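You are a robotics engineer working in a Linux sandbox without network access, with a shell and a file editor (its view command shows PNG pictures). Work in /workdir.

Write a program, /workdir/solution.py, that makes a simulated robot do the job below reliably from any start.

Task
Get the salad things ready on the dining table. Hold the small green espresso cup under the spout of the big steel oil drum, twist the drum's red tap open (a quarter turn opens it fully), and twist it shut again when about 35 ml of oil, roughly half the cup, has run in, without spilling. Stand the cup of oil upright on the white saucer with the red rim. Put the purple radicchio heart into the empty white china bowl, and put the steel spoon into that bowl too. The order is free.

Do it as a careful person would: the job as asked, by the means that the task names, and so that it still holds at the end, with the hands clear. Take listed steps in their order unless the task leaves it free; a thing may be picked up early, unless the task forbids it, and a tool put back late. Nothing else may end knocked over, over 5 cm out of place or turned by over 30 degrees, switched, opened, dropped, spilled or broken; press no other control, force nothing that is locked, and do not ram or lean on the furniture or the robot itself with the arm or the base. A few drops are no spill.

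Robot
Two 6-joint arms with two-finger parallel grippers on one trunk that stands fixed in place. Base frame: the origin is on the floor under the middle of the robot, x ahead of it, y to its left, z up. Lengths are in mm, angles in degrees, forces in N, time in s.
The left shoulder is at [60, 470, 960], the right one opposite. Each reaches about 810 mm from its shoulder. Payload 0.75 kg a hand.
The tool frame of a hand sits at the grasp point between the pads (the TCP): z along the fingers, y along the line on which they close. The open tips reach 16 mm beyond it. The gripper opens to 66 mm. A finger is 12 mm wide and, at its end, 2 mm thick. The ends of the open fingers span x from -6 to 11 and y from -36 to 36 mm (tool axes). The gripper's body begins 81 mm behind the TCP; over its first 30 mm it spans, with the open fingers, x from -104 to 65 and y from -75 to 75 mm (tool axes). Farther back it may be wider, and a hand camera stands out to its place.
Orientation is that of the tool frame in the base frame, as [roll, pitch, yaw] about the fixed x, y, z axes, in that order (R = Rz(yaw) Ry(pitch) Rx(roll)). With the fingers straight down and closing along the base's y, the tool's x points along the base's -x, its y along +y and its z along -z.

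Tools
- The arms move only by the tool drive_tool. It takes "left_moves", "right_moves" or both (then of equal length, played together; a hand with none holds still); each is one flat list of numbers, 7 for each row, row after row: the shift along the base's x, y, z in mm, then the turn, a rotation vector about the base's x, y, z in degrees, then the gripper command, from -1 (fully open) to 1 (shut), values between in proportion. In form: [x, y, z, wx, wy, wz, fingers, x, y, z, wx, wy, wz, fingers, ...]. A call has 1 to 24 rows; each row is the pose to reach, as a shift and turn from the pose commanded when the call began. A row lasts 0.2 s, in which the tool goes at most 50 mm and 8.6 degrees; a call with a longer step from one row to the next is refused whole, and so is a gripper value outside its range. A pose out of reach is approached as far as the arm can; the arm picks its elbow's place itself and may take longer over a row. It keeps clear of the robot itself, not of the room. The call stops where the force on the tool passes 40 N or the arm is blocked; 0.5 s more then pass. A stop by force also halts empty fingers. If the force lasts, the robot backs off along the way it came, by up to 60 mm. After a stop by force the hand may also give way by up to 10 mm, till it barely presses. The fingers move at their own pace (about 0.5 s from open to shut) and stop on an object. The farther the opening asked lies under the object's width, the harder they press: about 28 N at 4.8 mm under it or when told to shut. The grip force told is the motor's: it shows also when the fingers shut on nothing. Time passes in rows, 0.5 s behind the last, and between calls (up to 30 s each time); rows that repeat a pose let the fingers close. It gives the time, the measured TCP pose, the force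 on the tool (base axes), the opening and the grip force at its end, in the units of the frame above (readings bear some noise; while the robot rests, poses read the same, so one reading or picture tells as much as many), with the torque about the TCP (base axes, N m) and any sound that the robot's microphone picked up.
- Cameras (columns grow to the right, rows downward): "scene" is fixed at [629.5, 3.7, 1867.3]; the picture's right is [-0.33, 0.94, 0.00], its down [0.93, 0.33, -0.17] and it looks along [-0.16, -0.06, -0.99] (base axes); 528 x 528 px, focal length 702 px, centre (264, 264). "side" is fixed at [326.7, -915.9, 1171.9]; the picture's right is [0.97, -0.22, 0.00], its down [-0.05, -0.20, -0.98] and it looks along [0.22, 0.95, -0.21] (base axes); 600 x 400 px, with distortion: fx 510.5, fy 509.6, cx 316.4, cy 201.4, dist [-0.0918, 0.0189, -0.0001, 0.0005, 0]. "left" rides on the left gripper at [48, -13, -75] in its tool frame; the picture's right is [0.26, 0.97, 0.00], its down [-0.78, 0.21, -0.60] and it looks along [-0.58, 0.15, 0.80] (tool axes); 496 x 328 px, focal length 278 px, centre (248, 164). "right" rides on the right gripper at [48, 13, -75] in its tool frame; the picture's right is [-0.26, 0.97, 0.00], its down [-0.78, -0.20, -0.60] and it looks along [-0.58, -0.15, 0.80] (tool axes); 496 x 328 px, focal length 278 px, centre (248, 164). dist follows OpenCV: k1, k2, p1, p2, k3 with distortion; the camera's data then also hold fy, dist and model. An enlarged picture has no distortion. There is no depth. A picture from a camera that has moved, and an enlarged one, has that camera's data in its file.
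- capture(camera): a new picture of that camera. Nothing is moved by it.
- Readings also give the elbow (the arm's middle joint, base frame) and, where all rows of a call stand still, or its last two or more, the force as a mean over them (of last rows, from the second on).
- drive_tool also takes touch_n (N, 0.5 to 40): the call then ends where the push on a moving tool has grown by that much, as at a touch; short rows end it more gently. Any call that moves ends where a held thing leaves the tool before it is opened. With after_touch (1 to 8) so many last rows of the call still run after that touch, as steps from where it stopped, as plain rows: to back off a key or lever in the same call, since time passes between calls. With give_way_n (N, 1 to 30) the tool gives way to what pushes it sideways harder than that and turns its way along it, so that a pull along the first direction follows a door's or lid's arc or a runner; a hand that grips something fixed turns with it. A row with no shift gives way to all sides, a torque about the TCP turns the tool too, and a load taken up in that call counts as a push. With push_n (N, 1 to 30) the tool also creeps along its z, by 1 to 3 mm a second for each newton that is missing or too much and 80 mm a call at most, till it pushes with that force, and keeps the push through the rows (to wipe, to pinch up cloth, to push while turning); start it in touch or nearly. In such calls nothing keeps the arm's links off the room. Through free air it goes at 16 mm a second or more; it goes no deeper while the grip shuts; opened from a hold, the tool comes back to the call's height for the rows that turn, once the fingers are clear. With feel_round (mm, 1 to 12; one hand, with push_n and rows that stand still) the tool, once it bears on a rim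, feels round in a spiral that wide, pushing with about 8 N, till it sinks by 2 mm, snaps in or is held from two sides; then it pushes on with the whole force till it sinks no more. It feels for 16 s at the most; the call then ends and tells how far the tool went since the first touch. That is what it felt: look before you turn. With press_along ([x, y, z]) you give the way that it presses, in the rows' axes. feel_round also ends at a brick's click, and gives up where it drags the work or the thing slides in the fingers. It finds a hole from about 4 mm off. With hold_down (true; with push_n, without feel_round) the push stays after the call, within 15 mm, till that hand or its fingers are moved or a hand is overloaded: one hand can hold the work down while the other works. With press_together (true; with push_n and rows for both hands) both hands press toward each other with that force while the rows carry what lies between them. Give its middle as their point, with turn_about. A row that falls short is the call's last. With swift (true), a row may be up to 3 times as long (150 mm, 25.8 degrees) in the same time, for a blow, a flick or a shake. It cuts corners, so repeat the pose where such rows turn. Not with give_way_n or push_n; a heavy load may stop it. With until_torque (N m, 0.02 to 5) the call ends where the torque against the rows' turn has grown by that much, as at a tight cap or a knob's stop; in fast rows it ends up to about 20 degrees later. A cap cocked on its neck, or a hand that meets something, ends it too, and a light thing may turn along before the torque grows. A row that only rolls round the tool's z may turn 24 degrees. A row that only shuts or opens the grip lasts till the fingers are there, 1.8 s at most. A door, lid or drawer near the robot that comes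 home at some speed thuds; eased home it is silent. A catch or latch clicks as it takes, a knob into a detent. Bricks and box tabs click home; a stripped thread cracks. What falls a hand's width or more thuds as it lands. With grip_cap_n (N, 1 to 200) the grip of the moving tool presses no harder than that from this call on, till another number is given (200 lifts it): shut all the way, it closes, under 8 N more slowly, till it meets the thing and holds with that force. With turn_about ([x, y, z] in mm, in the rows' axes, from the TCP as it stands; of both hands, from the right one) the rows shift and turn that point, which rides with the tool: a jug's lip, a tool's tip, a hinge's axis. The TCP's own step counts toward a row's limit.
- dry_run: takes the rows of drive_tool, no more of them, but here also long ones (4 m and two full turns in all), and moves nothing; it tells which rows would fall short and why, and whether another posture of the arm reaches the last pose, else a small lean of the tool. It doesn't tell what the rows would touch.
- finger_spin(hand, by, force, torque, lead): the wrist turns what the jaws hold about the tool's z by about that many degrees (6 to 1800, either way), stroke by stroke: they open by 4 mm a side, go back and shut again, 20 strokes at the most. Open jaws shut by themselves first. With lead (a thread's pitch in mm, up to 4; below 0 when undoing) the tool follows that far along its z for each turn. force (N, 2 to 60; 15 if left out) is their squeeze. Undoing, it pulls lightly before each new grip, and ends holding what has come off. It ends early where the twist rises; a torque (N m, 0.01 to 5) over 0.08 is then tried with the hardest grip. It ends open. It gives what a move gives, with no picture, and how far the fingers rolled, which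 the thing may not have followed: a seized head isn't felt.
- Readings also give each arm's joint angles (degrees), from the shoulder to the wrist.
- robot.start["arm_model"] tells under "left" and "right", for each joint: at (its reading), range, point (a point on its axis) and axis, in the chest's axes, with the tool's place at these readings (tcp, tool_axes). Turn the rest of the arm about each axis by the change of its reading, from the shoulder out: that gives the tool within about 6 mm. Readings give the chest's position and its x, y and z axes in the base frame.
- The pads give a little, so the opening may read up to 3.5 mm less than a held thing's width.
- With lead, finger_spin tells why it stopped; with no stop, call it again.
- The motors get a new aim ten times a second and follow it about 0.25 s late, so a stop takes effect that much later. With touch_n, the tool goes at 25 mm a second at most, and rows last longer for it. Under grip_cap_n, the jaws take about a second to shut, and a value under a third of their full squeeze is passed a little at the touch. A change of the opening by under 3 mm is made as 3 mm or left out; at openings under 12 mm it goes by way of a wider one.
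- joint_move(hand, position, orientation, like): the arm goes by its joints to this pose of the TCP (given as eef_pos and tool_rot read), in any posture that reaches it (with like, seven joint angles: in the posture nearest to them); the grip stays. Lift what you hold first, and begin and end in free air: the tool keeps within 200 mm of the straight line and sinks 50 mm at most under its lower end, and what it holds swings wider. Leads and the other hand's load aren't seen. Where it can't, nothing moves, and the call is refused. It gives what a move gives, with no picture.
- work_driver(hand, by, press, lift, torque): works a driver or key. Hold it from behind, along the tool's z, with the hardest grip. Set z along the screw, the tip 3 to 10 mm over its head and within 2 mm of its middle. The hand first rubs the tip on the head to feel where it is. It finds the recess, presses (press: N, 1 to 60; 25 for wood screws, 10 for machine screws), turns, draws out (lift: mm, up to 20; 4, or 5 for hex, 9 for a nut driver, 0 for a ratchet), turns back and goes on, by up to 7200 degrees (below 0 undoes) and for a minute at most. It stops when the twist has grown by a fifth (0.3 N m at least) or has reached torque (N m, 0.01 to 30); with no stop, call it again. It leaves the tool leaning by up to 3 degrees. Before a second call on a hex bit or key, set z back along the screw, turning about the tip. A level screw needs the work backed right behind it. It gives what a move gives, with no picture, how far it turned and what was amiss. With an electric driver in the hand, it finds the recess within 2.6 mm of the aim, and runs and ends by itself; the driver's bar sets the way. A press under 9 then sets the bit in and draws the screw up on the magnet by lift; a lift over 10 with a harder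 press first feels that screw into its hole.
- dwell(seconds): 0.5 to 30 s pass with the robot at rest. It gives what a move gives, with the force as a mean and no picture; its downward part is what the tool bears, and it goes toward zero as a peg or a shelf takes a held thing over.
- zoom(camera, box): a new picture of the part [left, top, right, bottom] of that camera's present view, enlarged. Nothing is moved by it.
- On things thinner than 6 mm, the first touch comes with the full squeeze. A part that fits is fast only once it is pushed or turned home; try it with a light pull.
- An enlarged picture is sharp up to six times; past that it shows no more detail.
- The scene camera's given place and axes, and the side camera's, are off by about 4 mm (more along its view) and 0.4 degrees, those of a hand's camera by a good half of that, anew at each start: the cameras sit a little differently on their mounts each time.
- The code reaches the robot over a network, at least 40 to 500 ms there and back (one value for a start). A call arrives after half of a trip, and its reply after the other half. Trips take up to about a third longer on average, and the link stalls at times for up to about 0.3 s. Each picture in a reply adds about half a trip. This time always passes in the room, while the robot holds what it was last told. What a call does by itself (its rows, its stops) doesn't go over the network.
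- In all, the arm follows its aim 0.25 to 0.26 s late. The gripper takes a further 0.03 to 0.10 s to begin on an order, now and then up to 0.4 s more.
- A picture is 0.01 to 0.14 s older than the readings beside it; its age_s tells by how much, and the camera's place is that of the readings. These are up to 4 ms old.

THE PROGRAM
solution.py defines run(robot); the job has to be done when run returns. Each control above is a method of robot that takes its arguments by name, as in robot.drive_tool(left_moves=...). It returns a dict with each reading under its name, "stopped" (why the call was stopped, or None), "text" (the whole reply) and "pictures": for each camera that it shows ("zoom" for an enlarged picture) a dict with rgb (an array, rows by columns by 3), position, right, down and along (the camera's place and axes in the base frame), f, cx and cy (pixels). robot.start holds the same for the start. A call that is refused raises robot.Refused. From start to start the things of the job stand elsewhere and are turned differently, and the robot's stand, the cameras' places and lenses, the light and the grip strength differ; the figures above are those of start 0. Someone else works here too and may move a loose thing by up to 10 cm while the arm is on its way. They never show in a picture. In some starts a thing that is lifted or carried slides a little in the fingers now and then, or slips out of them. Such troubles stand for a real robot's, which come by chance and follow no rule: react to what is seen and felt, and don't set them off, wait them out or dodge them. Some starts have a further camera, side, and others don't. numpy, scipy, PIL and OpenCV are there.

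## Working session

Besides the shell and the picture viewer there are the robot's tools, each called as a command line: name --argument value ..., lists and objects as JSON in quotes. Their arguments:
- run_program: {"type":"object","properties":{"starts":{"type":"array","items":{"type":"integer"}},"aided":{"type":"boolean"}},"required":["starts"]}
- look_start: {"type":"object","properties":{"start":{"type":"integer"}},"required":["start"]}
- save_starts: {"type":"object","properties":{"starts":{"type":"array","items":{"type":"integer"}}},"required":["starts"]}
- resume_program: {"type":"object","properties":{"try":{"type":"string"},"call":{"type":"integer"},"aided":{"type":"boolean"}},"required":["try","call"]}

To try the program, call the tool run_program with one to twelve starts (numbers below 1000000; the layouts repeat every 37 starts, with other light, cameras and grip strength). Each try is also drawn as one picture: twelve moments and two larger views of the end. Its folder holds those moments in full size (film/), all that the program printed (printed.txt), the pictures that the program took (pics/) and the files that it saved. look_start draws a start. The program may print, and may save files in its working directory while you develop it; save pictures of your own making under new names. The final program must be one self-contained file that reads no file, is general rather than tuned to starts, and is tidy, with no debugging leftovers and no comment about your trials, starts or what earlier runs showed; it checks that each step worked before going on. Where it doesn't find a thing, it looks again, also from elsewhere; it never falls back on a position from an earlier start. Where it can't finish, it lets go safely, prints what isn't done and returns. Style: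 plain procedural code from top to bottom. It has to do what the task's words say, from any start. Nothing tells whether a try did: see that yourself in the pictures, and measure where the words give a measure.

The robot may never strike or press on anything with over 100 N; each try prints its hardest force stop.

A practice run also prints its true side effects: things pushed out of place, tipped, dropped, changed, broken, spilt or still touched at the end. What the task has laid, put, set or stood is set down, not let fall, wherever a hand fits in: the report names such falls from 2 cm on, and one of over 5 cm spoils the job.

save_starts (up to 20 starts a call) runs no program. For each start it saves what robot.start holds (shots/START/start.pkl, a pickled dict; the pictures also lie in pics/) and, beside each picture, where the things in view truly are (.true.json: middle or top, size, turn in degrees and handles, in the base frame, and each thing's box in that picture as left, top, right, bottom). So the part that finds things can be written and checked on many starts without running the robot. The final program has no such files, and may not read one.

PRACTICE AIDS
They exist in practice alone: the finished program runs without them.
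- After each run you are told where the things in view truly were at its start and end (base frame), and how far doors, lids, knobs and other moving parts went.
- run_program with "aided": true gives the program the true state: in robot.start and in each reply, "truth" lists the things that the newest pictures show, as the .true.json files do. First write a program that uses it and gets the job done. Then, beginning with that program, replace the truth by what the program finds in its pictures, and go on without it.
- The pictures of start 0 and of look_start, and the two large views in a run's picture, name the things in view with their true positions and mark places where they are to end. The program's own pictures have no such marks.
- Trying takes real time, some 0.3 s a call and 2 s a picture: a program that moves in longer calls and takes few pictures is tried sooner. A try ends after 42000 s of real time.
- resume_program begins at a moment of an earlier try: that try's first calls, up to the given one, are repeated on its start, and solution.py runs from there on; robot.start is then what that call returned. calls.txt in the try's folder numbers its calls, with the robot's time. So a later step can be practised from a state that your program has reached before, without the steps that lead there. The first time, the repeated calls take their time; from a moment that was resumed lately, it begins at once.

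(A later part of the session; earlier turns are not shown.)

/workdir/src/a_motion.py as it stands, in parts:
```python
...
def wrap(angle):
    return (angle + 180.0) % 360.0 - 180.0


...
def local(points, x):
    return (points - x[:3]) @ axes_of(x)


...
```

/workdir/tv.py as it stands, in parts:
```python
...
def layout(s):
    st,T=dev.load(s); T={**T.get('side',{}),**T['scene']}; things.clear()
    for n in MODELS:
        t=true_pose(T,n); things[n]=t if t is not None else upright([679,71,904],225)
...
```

```bash
cd /workdir; cat tr2.py; cat to.py; cat tc.py; cat tv.py; ls runs
```

```text
def views(robot,tag,tcp,axes,lever,back,aside):
    true=things['lever']
    for k,(off,dd) in enumerate(((45*back+25*aside+10*UP,0),(110*back+40*aside-10*UP,-14))):
        t,R=carried(tcp+off,turn(dd*level(heading_of(-back)+90))@axes,true,lever)
        move(robot,'right',t,R,step=15.)
        w=look(robot,'right'); keep(f'{tag}_w{k}',w)
        c,q=find_near(w,'cup',np.r_[placed(UNDER_SPOUT+3*UP,lever),lever[3:]],30.)
        keep(f'{tag}_z{k}',look(robot,'right',c[:3]+20*UP,45.,w))
    t,R=carried(tcp+45*back+25*aside+10*UP,axes,true,lever); move(robot,'right',t,R,step=15.)
def trial(robot):
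    for hand in SHOULDER: arms[hand]=dict(width=WIDE,load=NOTHING)
    take_readings(robot.start)
    for hand in arms: swing_to(robot,hand,PARKED)
    for n in ('lever','bowl','saucer','radicchio','cup'): find(robot,n)
    assert pick_cup(robot) and bring_under_spout(robot)
    true=lever=things['lever']
    keep('scene',look(robot,'scene',true[:3]-40*UP,90.))
    keep('left',look(robot,'left'))
    slant=fork_slant(); set_fingers(robot,'right',WIDE,1,grip_cap_n=30.)
    tcp,axes=fork_pose(*slant,0,14,WIDE)
    aside,back=level(true[3]+90),level(true[3]+slant[0])
    swing_to(robot,"right",arm_joints("right",arm_pose("right",PARKED)[0]+[60,120,0],tool_axes(30.0,25.0,180.0)))
    travel(robot,"right",arm_joints("right",tcp+90*back+40*aside+30*UP,axes))
    views(robot,'e0',tcp,axes,lever,back,aside)
    MODELS['lever']['loose']=(10,5)
    def enter(lever):
        for off,reach in ((28*back+5*UP,30.),(0,15.)):
            move(robot,'right',*carried(tcp+off,axes,true,lever),step=12.)
            w=look(robot,'right'); keep('lv',w); x,q=find_near(w,'lever',lever,reach)
            z=look(robot,'right',placed([24,0,0],x),45.,w); keep('lvz',z)
            x,q=fit(z,MODELS['lever'],x,np.r_[x[:4],0,0],[10,10,10,10,5,5],0.25); say('zoomfit',x,q); overlay('lz',z,MODELS['lever'],x)
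            lever=upright(placed([33,0,0],x)-33*level(true[3]),true[3])
        return lever
    for k in range(3):
        lever=enter(lever); dump('entered')
        twist_tap(robot,slant,lever,4)
        say(D['T']['oil tap'])
        move(robot,'right',*carried(tcp+28*back+5*UP,axes,true,lever),step=12.)
        views(robot,f'e{k+1}',tcp,axes,lever,back,aside)
    move(robot,'right',*carried(tcp+110*back+40*aside-10*UP,axes,true,lever),step=15.)
    _,beside,heading=spout_places(); move_cup(robot,beside+3*UP,heading)
    w=look(robot,'right'); keep('out_w',w); keep('out_z',look(robot,'right',beside+20*UP,55.,w))
    keep('out_scene',look(robot,'scene',beside,90.))
    dump('out')
    lift_cup(robot,40.)
    t,R=pose('left'); move(robot,'left',t-60*level(heading),R)
    q=arms['left']['joints']; follow(robot,'left',[q+[0,0,0,0,0,0,k] for k in np.arange(5,150,5)*np.sign(-q[6])]); robot.dwell(seconds=4)
exec(open('tv.py').read().split("def one")[0])
import pickle
MODELS['mouth']=dict(shade='green',loose=(0.1,6),slack=0.7,parts=[(CUP_MOUTH,-1),(ring(27.6,24.8),1)])
def oil_in(picture, cup):
    heights = np.arange(-20.0, 22.0, 0.25)
    radii = np.interp(heights, *CUP_INSIDE.T)
    eye=local(picture["position"], cup)
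    wall=radii[:, None, None] * level(heading_of(-eye) + np.arange(-70, 71, 2)) + heights[:, None, None] * UP
    through=wall+(eye-wall)*((25.3-wall[...,2])/(eye[2]-wall[...,2]))[...,None]
    rgb = sample(cv2.GaussianBlur(picture["rgb"].astype(np.float32), (0, 0), 1.0), project(picture, placed(wall,cup)))
    blue = np.log(rgb[..., 2] + 10)
    plain = length(through[...,:2])<23
    steps = np.clip(blue[6:] - blue[:-6], -0.4, 0.4) * (plain[6:] & plain[:-6])
    score = steps.sum(1)/np.maximum((plain[6:] & plain[:-6]).sum(1),25)
    top = score.argmax() + 3
    return float(np.pi * np.sum(radii[:top] ** 2) * 0.25 / 1000 + 1.3),score.max(),heights[top]
ims=[]
for run in sys.argv[1:]:
    for f in sorted(glob.glob(run+'/k*_z[01].pkl')):
        p,T,th,A=pickle.load(open(f,'rb'))
        cup=true_pose(T,'cup')
        x,q=find_near(p,'mouth',cup,25.)
        x,q=fit(p,MODELS['mouth'],x,np.r_[x[:4],0,0],[10,10,10,.1,8,8],0.3)
        d=local(p['position'],x)-25*UP
        print(f[5:],'err',placed([0,0,25],x)-cup[:3]-25*UP,'tilt',x[4:],f'q{q:.2f} elev {np.degrees(np.arctan2(d[2],length(d[:2]))):.1f} dist {length(d):.0f} oil',np.round(oil_in(p,x),2).tolist())
        ims.append(drawn(dict(p,rgb=p['rgb']*1.5),MODELS['mouth'],x,400,50))
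sheet(ims[:16],4)
exec(open('tv.py').read().split("def one")[0])
from scipy.spatial import cKDTree
def dense(width):
    pts=[]
    for corners in hand_parts(width):
        block=corners.reshape(2,2,2,3)
        for _ in range(3): block=np.moveaxis(np.linspace(*block,int(length(block[1]-block[0]).max()/3)+2),0,2)
        pts.append(block.reshape(-1,3))
    return np.vstack(pts)
layout(7)
lever=things['lever']
for under in ([6,-7,-85],[4,-8,-85],[2,-10,-85],[0,-10,-85]):
  for hd,cd in ((105,32),(100,32),(105,28)):
    c=placed(under,lever); h=lever[3]+hd
    L=spread(dense(53),c+14*UP-2*level(h),tool_axes(h,cd)); tree=cKDTree(L)
    o=f'{under} {hd} {cd} fixed {clearances(L,["cup","saucer","spoon"])[1:].min():.0f} | '
    for skew,dip in ((18,30),(10,22),(4,18)):
      for w in (24,30):
        heading=lever[3]+180+skew; axes=tool_axes(heading,dip,180.)
        tipR=placed([36-w*np.sin(np.radians(skew)),6,-3],lever)
        R=spread(dense(w),tipR+w/2*level(heading+90)-16*axes[:,2],axes)
        d,i=tree.query(R); k=d.argmin(); o+=f'{d.min():4.0f} {local(R[k],lever).round().astype(int)} '
    print(o)
import glob
for f in sorted(glob.glob('src/*.py')): exec(open(f).read())
import dev,time,sys
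from PIL import Image
np.set_printoptions(precision=1,suppress=True,linewidth=200)
NAMES={'cup':'espresso cup','saucer':'saucer','radicchio':'radicchio heart','bowl':'china bowl','spoon':'spoon','lever':'oil tap'}
def true_pose(T,n):
    t=T.get(NAMES[n])
    if t is None: return None
    c=np.array(t['centre'],float); yaw=t.get('yaw',0)
    if n=='cup': c=c-11*level(yaw)
    if n=='saucer': c[2]=803
    if n=='bowl': c[2]=864
    if n=='radicchio': yaw+=90
    if n=='lever': c=np.array([*t['pivot'][:2],904.]); yaw=225+t['now']
    return upright(c,yaw)
def layout(s):
    st,T=dev.load(s); T={**T.get('side',{}),**T['scene']}; things.clear()
    for n in MODELS:
        t=true_pose(T,n); things[n]=t if t is not None else upright([679,71,904],225)
def prep(p):
    p=dict(p)
    for k in ('position','right','down','along'): p[k]=np.array(p[k],float)
    p['seen']=np.ones(p['rgb'].shape[:2],bool); return p
def drawn(p,model,x,size=240,rad=None):
    rad=rad or size_of(model)+20
    v=facing(p,x[:3],rad,2*rad/size); im=np.clip(v['rgb'],0,255).astype(np.uint8); im[~v['seen']]=im[~v['seen']]//2+np.uint8([0,0,90])
    for a in project(v,placed(contour(v,model,x)[0],x)): cv2.circle(im,(int(a.real),int(a.imag)),1,(0,255,255),-1)
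    return cv2.resize(im,(size,size))
def sheet(ims,cols,path='/tmp/m.png'):
    ims=ims+[0*ims[0]]*(-len(ims)%cols)
    Image.fromarray(np.vstack([np.hstack(ims[i:i+cols]) for i in range(0,len(ims),cols)])).save(path)
def one(s):
    st,T=dev.load(s); p=prep(st['pictures']['scene']); out=f'{s:2d} '; bad=[]; things.clear()
    for n in ['lever','bowl','saucer','radicchio','cup','spoon']:
        t=true_pose(T['scene'],n); out+=f'| {n[:3]} '
        for k,(x,q) in enumerate(search_table(p,n)):
            e=x[:2]-t[:2] if t is not None else np.zeros(2)
            out+=f'{q:.2f}'+('* ' if length(e)<22 else ' ')
            if length(e)<22: things.setdefault(n,x)
            if k==0 and length(e)>22: bad.append(drawn(p,MODELS[n],x))
    return out,bad
if __name__=='__main__':
    from multiprocessing import Pool
    t0=time.time(); R=Pool(2).map(one,range(27))
    for o,b in R: print(o)
    print(time.time()-t0); B=sum([b for o,b in R],[])
    if B: sheet(B[:24],6)
003_start0
004_start0
005_start0
005_start1
006_start1
007_start1
008_start1
009_start1
010_start1
011_start1
012_start1
013_start1
014_start1
015_start1
016_start1
017_start0
017_start12
017_start7
018_start7
019_start1
019_start7
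020_start1
020_start7
021_start1
```

View /workdir/start0/pics/000_scene.png

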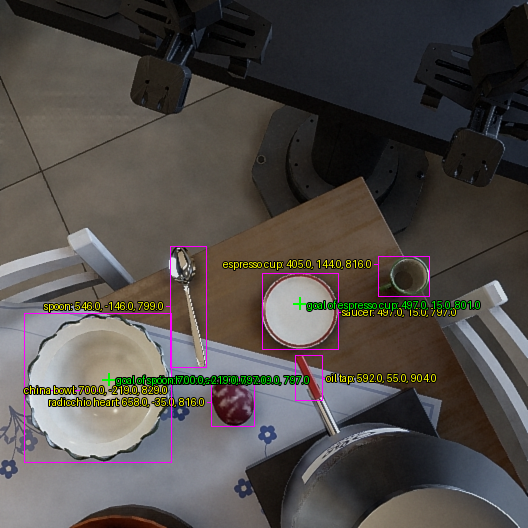

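View /workdir/start0/pics/000_side.png

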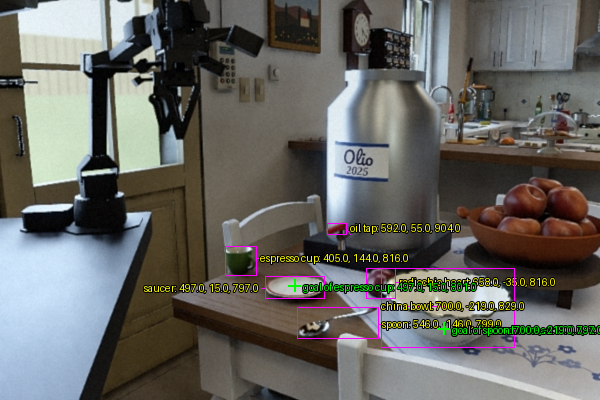

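```bash
cd /workdir; time python tv.py; cat tn.py
```

```text
 0 | lev 1.00* 0.75 0.38 | bow 0.90* 0.22 0.37 | sau 0.82* 0.20 0.10 | rad 0.98* 0.22 0.48 | cup 0.82* 0.35 0.09 | spo 0.69* 0.57 0.81 
 1 | lev 1.00* 0.68 0.50 | bow 0.86* 0.24 0.31 | sau 0.42* 0.22 0.26 | rad 0.98* 0.28 0.57 | cup 0.67* 0.04 0.10* | spo 0.91* 0.63 1.04* 
 2 | lev 1.00* 0.57 0.47 | bow 0.93* 0.46 0.25 | sau 0.74* 0.19 0.19 | rad 0.98* 0.27 0.74 | cup 0.82* 0.09 0.11 | spo 0.73* 0.57 0.69 
 3 | lev 1.00* 0.72 0.35 | bow 0.81* 0.30 0.34 | sau 0.58* 0.31 0.14 | rad 1.00* 0.25 0.85 | cup 0.82* 0.03 0.00 | spo 0.76* 0.52 0.43 
 4 | lev 1.00* 0.75 0.70 | bow 0.97* 0.32 0.31 | sau 0.94* 0.25 0.11 | rad 1.00* 0.25 0.44 | cup 0.64* 0.00 0.00 | spo 0.61 0.55 0.41 
 5 | lev 1.00* 0.60 0.63 | bow 0.92* 0.47 0.21 | sau 0.30* 0.13 0.11 | rad 1.00* 0.27 0.67 | cup 0.78* 0.12 0.02 | spo 0.85* 0.49 0.49 
 6 | lev 1.00* 0.31 0.48 | bow 0.88* 0.30 0.33 | sau 0.47* 0.23 0.21 | rad 0.97* 0.31 0.61 | cup 0.72* 0.09 0.00 | spo 0.80* 0.35 0.46 
 7 | lev 1.00* 0.57 0.42 | bow 0.84* 0.56 0.19 | sau 0.34* 0.17 0.20 | rad 0.98* 0.25 0.67 | cup 0.67* 0.04 0.00 | spo 0.63* 0.58 0.92* 
 8 | lev 1.00* 0.48 0.40 | bow 0.88* 0.24 0.25 | sau 0.40* 0.25 0.07 | rad 1.00* 0.25 0.56 | cup 0.58* 0.10 0.00 | spo 0.79* 0.95* 0.95* 
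 9 | lev 1.00* 0.45 0.68 | bow 0.85* 0.29 0.38 | sau 0.70* 0.18 0.11 | rad 1.00* 0.28 0.48 | cup 0.97* 0.10 0.04 | spo 0.86* 0.45 0.96* 
10 | lev 1.00* 0.96 0.62 | bow 0.87* 0.35 0.26 | sau 0.88* 0.13 0.18 | rad 1.00* 0.27 0.27 | cup 0.87* 0.12 0.07 | spo 0.89* 0.56* 0.55 
11 | lev 1.00* 0.72 0.44 | bow 0.82* 0.43 0.24 | sau 0.54* 0.19 0.12 | rad 1.00* 0.70 0.23 | cup 0.78* 0.30 0.09 | spo 0.84* 0.44 0.50 
12 | lev 1.00* 0.45 0.49 | bow 0.88* 0.57 0.23 | sau 0.50* 0.17 0.08 | rad 1.00* 0.27 0.63 | cup 0.72* 0.02 0.02 | spo 0.88* 0.62 0.54 
13 | lev 1.00* 0.58 0.48 | bow 0.94* 0.33 0.24 | sau 0.61* 0.18 0.19 | rad 1.00* 0.28 0.59 | cup 0.86* 0.10 0.07 | spo 0.87* 0.42 0.84* 
14 | lev 1.00* 0.52 0.68 | bow 0.88* 0.38 0.35 | sau 0.78* 0.24 0.22 | rad 1.00* 0.30 0.76 | cup 0.84* 0.06 0.09 | spo 0.87* 0.97* 0.97* 
15 | lev 1.00* 0.43 0.59 | bow 0.94* 0.31 0.37 | sau 0.47* 0.13 0.27 | rad 1.00* 0.85 0.30 | cup 0.70* 0.06 0.00 | spo 0.88* 0.48 0.66 
16 | lev 1.00* 0.50 0.56 | bow 0.97* 0.19 0.33 | sau 0.23* 0.16 0.20 | rad 0.98* 0.27 0.66 | cup 0.72* 0.07* 0.00 | spo 0.81* 0.40 0.38 
17 | lev 1.00* 0.53 0.42 | bow 0.87* 0.36 0.26 | sau 0.57* 0.14 0.23 | rad 1.00* 0.28 0.59 | cup 0.75* 0.11* 0.03 | spo 0.86* 0.66 0.62 
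18 | lev 1.00* 0.45 0.67 | bow 0.81* 0.31 0.27 | sau 0.83* 0.16 0.15 | rad 0.98* 0.27 0.56 | cup 0.86* 0.02 0.01 | spo 0.89* 0.95* 0.90* 
19 | lev 1.00* 0.38 0.46 | bow 0.79* 0.34 0.38 | sau 0.70* 0.23 0.11 | rad 1.00* 0.27 0.48 | cup 0.72* 0.07 0.10 | spo 0.88* 0.95* 0.95* 
20 | lev 1.00* 0.52 0.57 | bow 0.97* 0.16 0.39 | sau 0.99* 0.13 0.20 | rad 0.98* 0.27 0.52 | cup 0.95* 0.03 0.03 | spo 0.89* 0.54 0.98* 
21 | lev 1.00* 0.47 0.40 | bow 0.89* 0.25 0.43 | sau 0.32* 0.19 0.22 | rad 0.97* 0.27 0.59 | cup 0.57* 0.12 0.00 | spo 0.78* 0.43 0.89* 
22 | lev 1.00* 0.45 0.63 | bow 0.93* 0.32 0.30 | sau 0.28* 0.15 0.12 | rad 1.00* 0.25 0.67 | cup 0.70* 0.10 0.00 | spo 0.85* 0.60 0.48 
23 | lev 1.00* 0.73 0.45 | bow 0.77* 0.23 0.35 | sau 0.56* 0.17 0.10 | rad 0.98* 0.83 0.28 | cup 0.70* 0.13 0.05 | spo 0.72* 0.57 0.50 
24 | lev 1.00* 0.58 0.43 | bow 0.99* 0.24 0.23 | sau 0.50* 0.17 0.33 | rad 0.98* 0.30 0.78 | cup 0.79* 0.06 0.02 | spo 0.86* 0.50 0.47 
25 | lev 1.00* 0.52 0.38 | bow 0.91* 0.24 0.25 | sau 0.33* 0.19 0.10 | rad 0.98* 0.28 0.21 | cup 0.60* 0.00 0.03 | spo 0.82* 0.54 0.61 
26 | lev 1.00* 0.62* 0.43* | bow 0.96* 0.29 0.19 | sau 0.66* 0.20 0.13 | rad 0.93* 0.23 0.63 | cup 0.89* 0.02 0.02 | spo 0.93* 0.96* 0.96* 
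144.6602966785431
exec(open('tv.py').read().split("def one")[0])
def tool_of(p,hand):
    s=-MIRROR[hand]
    al=unit([-0.576,0.156*s,0.802]); r=unit(np.cross([0,0,1],al)*-1); r=r*np.sign(r[1]); M=np.array([r,np.cross(al,r),al]).T
    R=np.array([p['right'],p['down'],p['along']]).T@M.T
    return p['position']-R@[48,-13*s,-75],R
def finger(width, side):
    half = width / 2
    return np.vstack([grid((-7, 8), (half, half + 3), (16,)), grid((-29, 27), (half + 7, half + 24), (-45,))]) * [1, side, 1]
def handpic(path,hand,width=66):
    p=prep(dev.loadpic(path)); t,R=tool_of(p,hand)
    for side in (-1,1): p['seen']&=~behind(p,spread(finger(width,side),t,R),.03)
    return p,t,R
if __name__=='__main__':
  ims=[]
  for s in (7,0,12):
    st,T=dev.load(s)
    import glob
    for k,n in zip([f[-13:-4].lstrip('/') for f in sorted(glob.glob(f'runs/017_start{s}/pics/*t.png'))[2:]],['radicchio']*3+['bowl','spoon','spoon','cup','cup','saucer']):
        p,t,R=handpic(f'runs/017_start{s}/pics/{k}.png',k[4:]); g=true_pose(T['scene'],n); t0=time.time()
        x,q=find_near(p,MODELS[n],g,{'spoon':range(-9,10,3),'radicchio':(-15,0,15)}.get(n,[0]),4. if n!='radicchio' else 1.)
        print(s,k,n,x-g,'tool',(x[:3]-g[:3])@R,round(q,2),round(time.time()-t0,1)); ims.append(drawn(p,MODELS[n],x,200))
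  sheet(ims,9)
real	2m25.709s
user	4m13.483s
sys	0m4.799s
```

```bash
cd /workdir; cat > tl.py <<'E'
exec(open('tv.py').read().split("def one")[0])
for s in range(27):
    layout(s); lv=things['lever']
    o=f'{s:2d} pivot {lv[:2]} '
    for n in ('saucer','cup','radicchio','spoon','bowl'):
        o+=f'{n[:3]} {local(things[n][:3],lv)[:2].round().astype(int)} '
    o+=f" cupyaw {wrap(things['cup'][3]):.0f}"
    print(o)
E
python tl.py
```

```text
 0 pivot [609.  71.] sau [119 -40] cup [  92 -207] rad [ 40 110] spo [198 109] bow [141 269]  cupyaw -47
 1 pivot [608.  71.] sau [ 196 -163] cup [  60 -138] rad [ 40 110] spo [173  42] bow [140 270]  cupyaw 135
 2 pivot [608.  71.] sau [ 208 -113] cup [  81 -106] rad [ 40 110] spo [192  47] bow [140 270]  cupyaw 140
 3 pivot [679.  71.] sau [ 187 -162] cup [  60 -138] rad [104  94] spo [170  -3] bow [140 270]  cupyaw 135
 4 pivot [608.  71.] sau [125 -36] cup [  60 -138] rad [ 40 110] spo [202  91] bow [140 270]  cupyaw 135
 5 pivot [608.  71.] sau [202 -95] cup [  60 -138] rad [ 40 110] spo [181  65] bow [140 270]  cupyaw 135
 6 pivot [608.  71.] sau [ 215 -165] cup [  90 -146] rad [88 96] spo [202   0] bow [140 270]  cupyaw 137
 7 pivot [608.  71.] sau [ 214 -117] cup [  60 -138] rad [ 40 110] spo [185  30] bow [140 270]  cupyaw 135
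 8 pivot [608.  71.] sau [ 211 -135] cup [  73 -146] rad [ 40 110] spo [201  40] bow [140 270]  cupyaw 132
 9 pivot [608.  71.] sau [178 -55] cup [  91 -199] rad [ 40 110] spo [191 106] bow [140 270]  cupyaw -52
10 pivot [608. 142.] sau [ 216 -107] cup [  60 -138] rad [ 40 111] spo [185  13] bow [140 270]  cupyaw 135
11 pivot [608.  71.] sau [ 190 -150] cup [  60 -138] rad [ 40 110] spo [187  52] bow [140 270]  cupyaw 135
12 pivot [608.  71.] sau [132 -27] cup [  76 -152] rad [ 40 110] spo [235  58] bow [140 270]  cupyaw 128
13 pivot [608.  71.] sau [ 202 -120] cup [  60 -138] rad [ 40 110] spo [187  72] bow [140 270]  cupyaw 135
14 pivot [644. 106.] sau [ 194 -173] cup [ 87 -74] rad [83 33] spo [205  38] bow [141 269]  cupyaw 120
15 pivot [608.  71.] sau [ 213 -146] cup [  75 -125] rad [ 40 110] spo [170 -37] bow [140 270]  cupyaw -127
16 pivot [608.  71.] sau [ 191 -151] cup [  60 -138] rad [ 40 110] spo [205  47] bow [140 270]  cupyaw 135
17 pivot [608.  71.] sau [199 -83] cup [  60 -138] rad [ 40 110] spo [185 106] bow [140 270]  cupyaw 135
18 pivot [608.  71.] sau [192 -98] cup [  60 -138] rad [ 40 110] spo [199  88] bow [140 270]  cupyaw 135
19 pivot [608.  71.] sau [ 113 -158] cup [ 80 -47] rad [ 40 110] spo [175  51] bow [140 270]  cupyaw -46
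20 pivot [608.  71.] sau [136 -30] cup [  60 -138] rad [ 40 110] spo [200  70] bow [140 270]  cupyaw 135
21 pivot [608.  71.] sau [ 190 -129] cup [  83 -140] rad [ 40 110] spo [186  21] bow [140 270]  cupyaw -48
22 pivot [608.  71.] sau [ 220 -172] cup [ 114 -149] rad [ 40 110] spo [190  78] bow [140 270]  cupyaw -53
23 pivot [608.  71.] sau [ 211 -100] cup [  60 -138] rad [ 40 110] spo [195  61] bow [140 270]  cupyaw 135
24 pivot [608.  71.] sau [ 218 -112] cup [  60 -138] rad [ 40 110] spo [201  93] bow [140 270]  cupyaw 135
25 pivot [608.  71.] sau [182 -52] cup [  60 -138] rad [ 40 110] spo [200  70] bow [140 270]  cupyaw 135
26 pivot [679.  71.] sau [ 190 -129] cup [  84 -158] rad [98 89] spo [140 -16] bow [140 270]  cupyaw -31
```

```bash
cd /workdir; python to.py runs/020_start1 runs/020_start7; python tc.py
```

```text
020_start1/k039_e0_z0.pkl err [-6.9 -1.3  7.8] tilt [ 1.2 -1.8] q0.85 elev 50.6 dist 195 oil [49.01, 0.07, 11.75]
020_start1/k042_e0_z1.pkl err [-6.2 -3.9 20.1] tilt [ 0.9 -2.7] q0.77 elev 27.5 dist 235 oil [46.73, 0.1, 10.5]
020_start1/k057_e1_z0.pkl err [-8.1 -0.8  8.3] tilt [ 0.2 -0.7] q0.88 elev 50.3 dist 200 oil [47.64, 0.06, 11.0]
020_start1/k060_e1_z1.pkl err [-6.7 -2.9 21.2] tilt [ 0.7 -2.3] q0.74 elev 28.4 dist 239 oil [47.18, 0.08, 10.75]
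020_start1/k074_e2_z0.pkl err [-7.2  0.1  8.7] tilt [ 0.3 -0.8] q0.88 elev 50.9 dist 192 oil [2.83, 0.4, -18.0]
020_start1/k077_e2_z1.pkl err [-5.8 -2.3 21.3] tilt [ 0.7 -2.4] q0.75 elev 28.6 dist 236 oil [46.27, 0.08, 10.25]
020_start1/k091_e3_z0.pkl err [-7.5 -0.2  9.1] tilt [ 0.1 -1.1] q0.84 elev 49.5 dist 193 oil [9.0, 0.4, -12.25]
020_start1/k094_e3_z1.pkl err [-5.8 -2.8 21.3] tilt [ 0.6 -2.4] q0.73 elev 28.4 dist 237 oil [47.18, 0.08, 10.75]
020_start7/k038_e0_z0.pkl err [ 2.9 -8.3 12.6] tilt [1.  0.3] q0.68 elev 46.6 dist 194 oil [49.01, 0.07, 11.75]
020_start7/k041_e0_z1.pkl err [  5.3 -16.2  13.7] tilt [0.8 2.2] q0.70 elev 26.8 dist 241 oil [64.9, 0.09, 20.25]
020_start7/k055_e1_z0.pkl err [ 4.  -7.9 13.3] tilt [1.1 0.7] q0.62 elev 46.8 dist 194 oil [6.54, 0.39, -14.25]
020_start7/k058_e1_z1.pkl err [  6.2 -16.1  14. ] tilt [0.8 2.3] q0.69 elev 27.4 dist 243 oil [46.27, 0.09, 10.25]
020_start7/k072_e2_z0.pkl err [ 4.2 -8.5 14.2] tilt [0.7 1.5] q0.62 elev 45.7 dist 200 oil [35.97, 0.32, 4.5]
020_start7/k075_e2_z1.pkl err [  6.8 -14.9  14.1] tilt [0.9 3.1] q0.73 elev 27.3 dist 249 oil [43.55, 0.4, 8.75]
020_start7/k089_e3_z0.pkl err [ 6.5 -1.3  5.6] tilt [ 3.6 -0.1] q0.61 elev 48.4 dist 210 oil [38.17, 0.11, 5.75]
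020_start7/k092_e3_z1.pkl err [  7.3 -14.1  13.3] tilt [1.5 3.3] q0.71 elev 27.5 dist 252 oil [66.33, 0.21, 21.0]
[6, -7, -85] 105 32 fixed 13 |   15 [ 43 -19  -9]   13 [ 43 -24  -9]   11 [ 89 -27  -8]    8 [ 92 -33  -8]    5 [ 90 -34 -11]    2 [ 93 -40 -11] 
[6, -7, -85] 100 32 fixed 9 |   16 [ 40 -19  -9]   14 [ 40 -24  -9]   13 [ 60 -23  -9]   12 [ 63 -29  -9]    9 [ 90 -34 -11]    6 [ 87 -39 -11] 
[6, -7, -85] 105 28 fixed 11 |   17 [ 43 -19  -9]   16 [ 43 -24  -9]   15 [ 63 -23  -9]   13 [ 92 -33  -8]    9 [ 93 -34 -11]    6 [ 93 -40 -11] 
[4, -8, -85] 105 32 fixed 12 |   15 [ 40 -19  -9]   13 [ 40 -24  -9]   12 [ 89 -27  -8]    8 [ 89 -33  -8]    6 [ 90 -34 -11]    2 [ 90 -40 -11] 
[4, -8, -85] 100 32 fixed 8 |   16 [ 40 -19  -9]   14 [ 40 -24  -9]   14 [ 60 -23  -9]   12 [ 60 -29  -9]   10 [ 87 -33 -11]    7 [ 87 -39 -11] 
[4, -8, -85] 105 28 fixed 9 |   17 [ 40 -19  -9]   16 [ 40 -24  -9]   15 [ 60 -23  -9]   13 [ 89 -33  -8]   10 [ 90 -34 -11]    7 [ 90 -40 -11] 
[2, -10, -85] 105 32 fixed 11 |   15 [ 40 -19  -9]   13 [ 40 -24  -9]   13 [ 60 -23  -9]   10 [ 86 -33  -8]    7 [ 87 -33 -11]    4 [ 87 -39 -11] 
[2, -10, -85] 100 32 fixed 8 |   17 [ 40 -19  -9]   14 [ 40 -24  -9]   14 [ 57 -23  -9]   13 [ 57 -29  -9]   12 [ 58 -26 -10]    8 [ 84 -38 -11] 
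[2, -10, -85] 105 28 fixed 8 |   18 [ 43 -19  -9]   16 [ 40 -24  -9]   16 [ 60 -23  -9]   14 [ 86 -33  -8]   11 [ 87 -33 -11]    8 [ 90 -40 -11] 
[0, -10, -85] 105 32 fixed 9 |   15 [ 40 -19  -9]   13 [ 40 -24  -9]   13 [ 57 -23  -9]   10 [ 83 -32  -8]    7 [ 84 -32 -11]    4 [ 84 -38 -11] 
[0, -10, -85] 100 32 fixed 8 |   16 [ 40 -19  -9]   14 [ 40 -24  -9]   14 [ 54 -22  -9]   13 [ 54 -28  -9]   12 [ 56 -25 -10]    8 [ 81 -37 -11] 
[0, -10, -85] 105 28 fixed 6 |   18 [ 40 -19  -9]   16 [ 40 -24  -9]   16 [ 57 -23  -9]   14 [ 86 -33  -8]   12 [ 87 -33 -11]    9 [ 87 -39 -11] 
```

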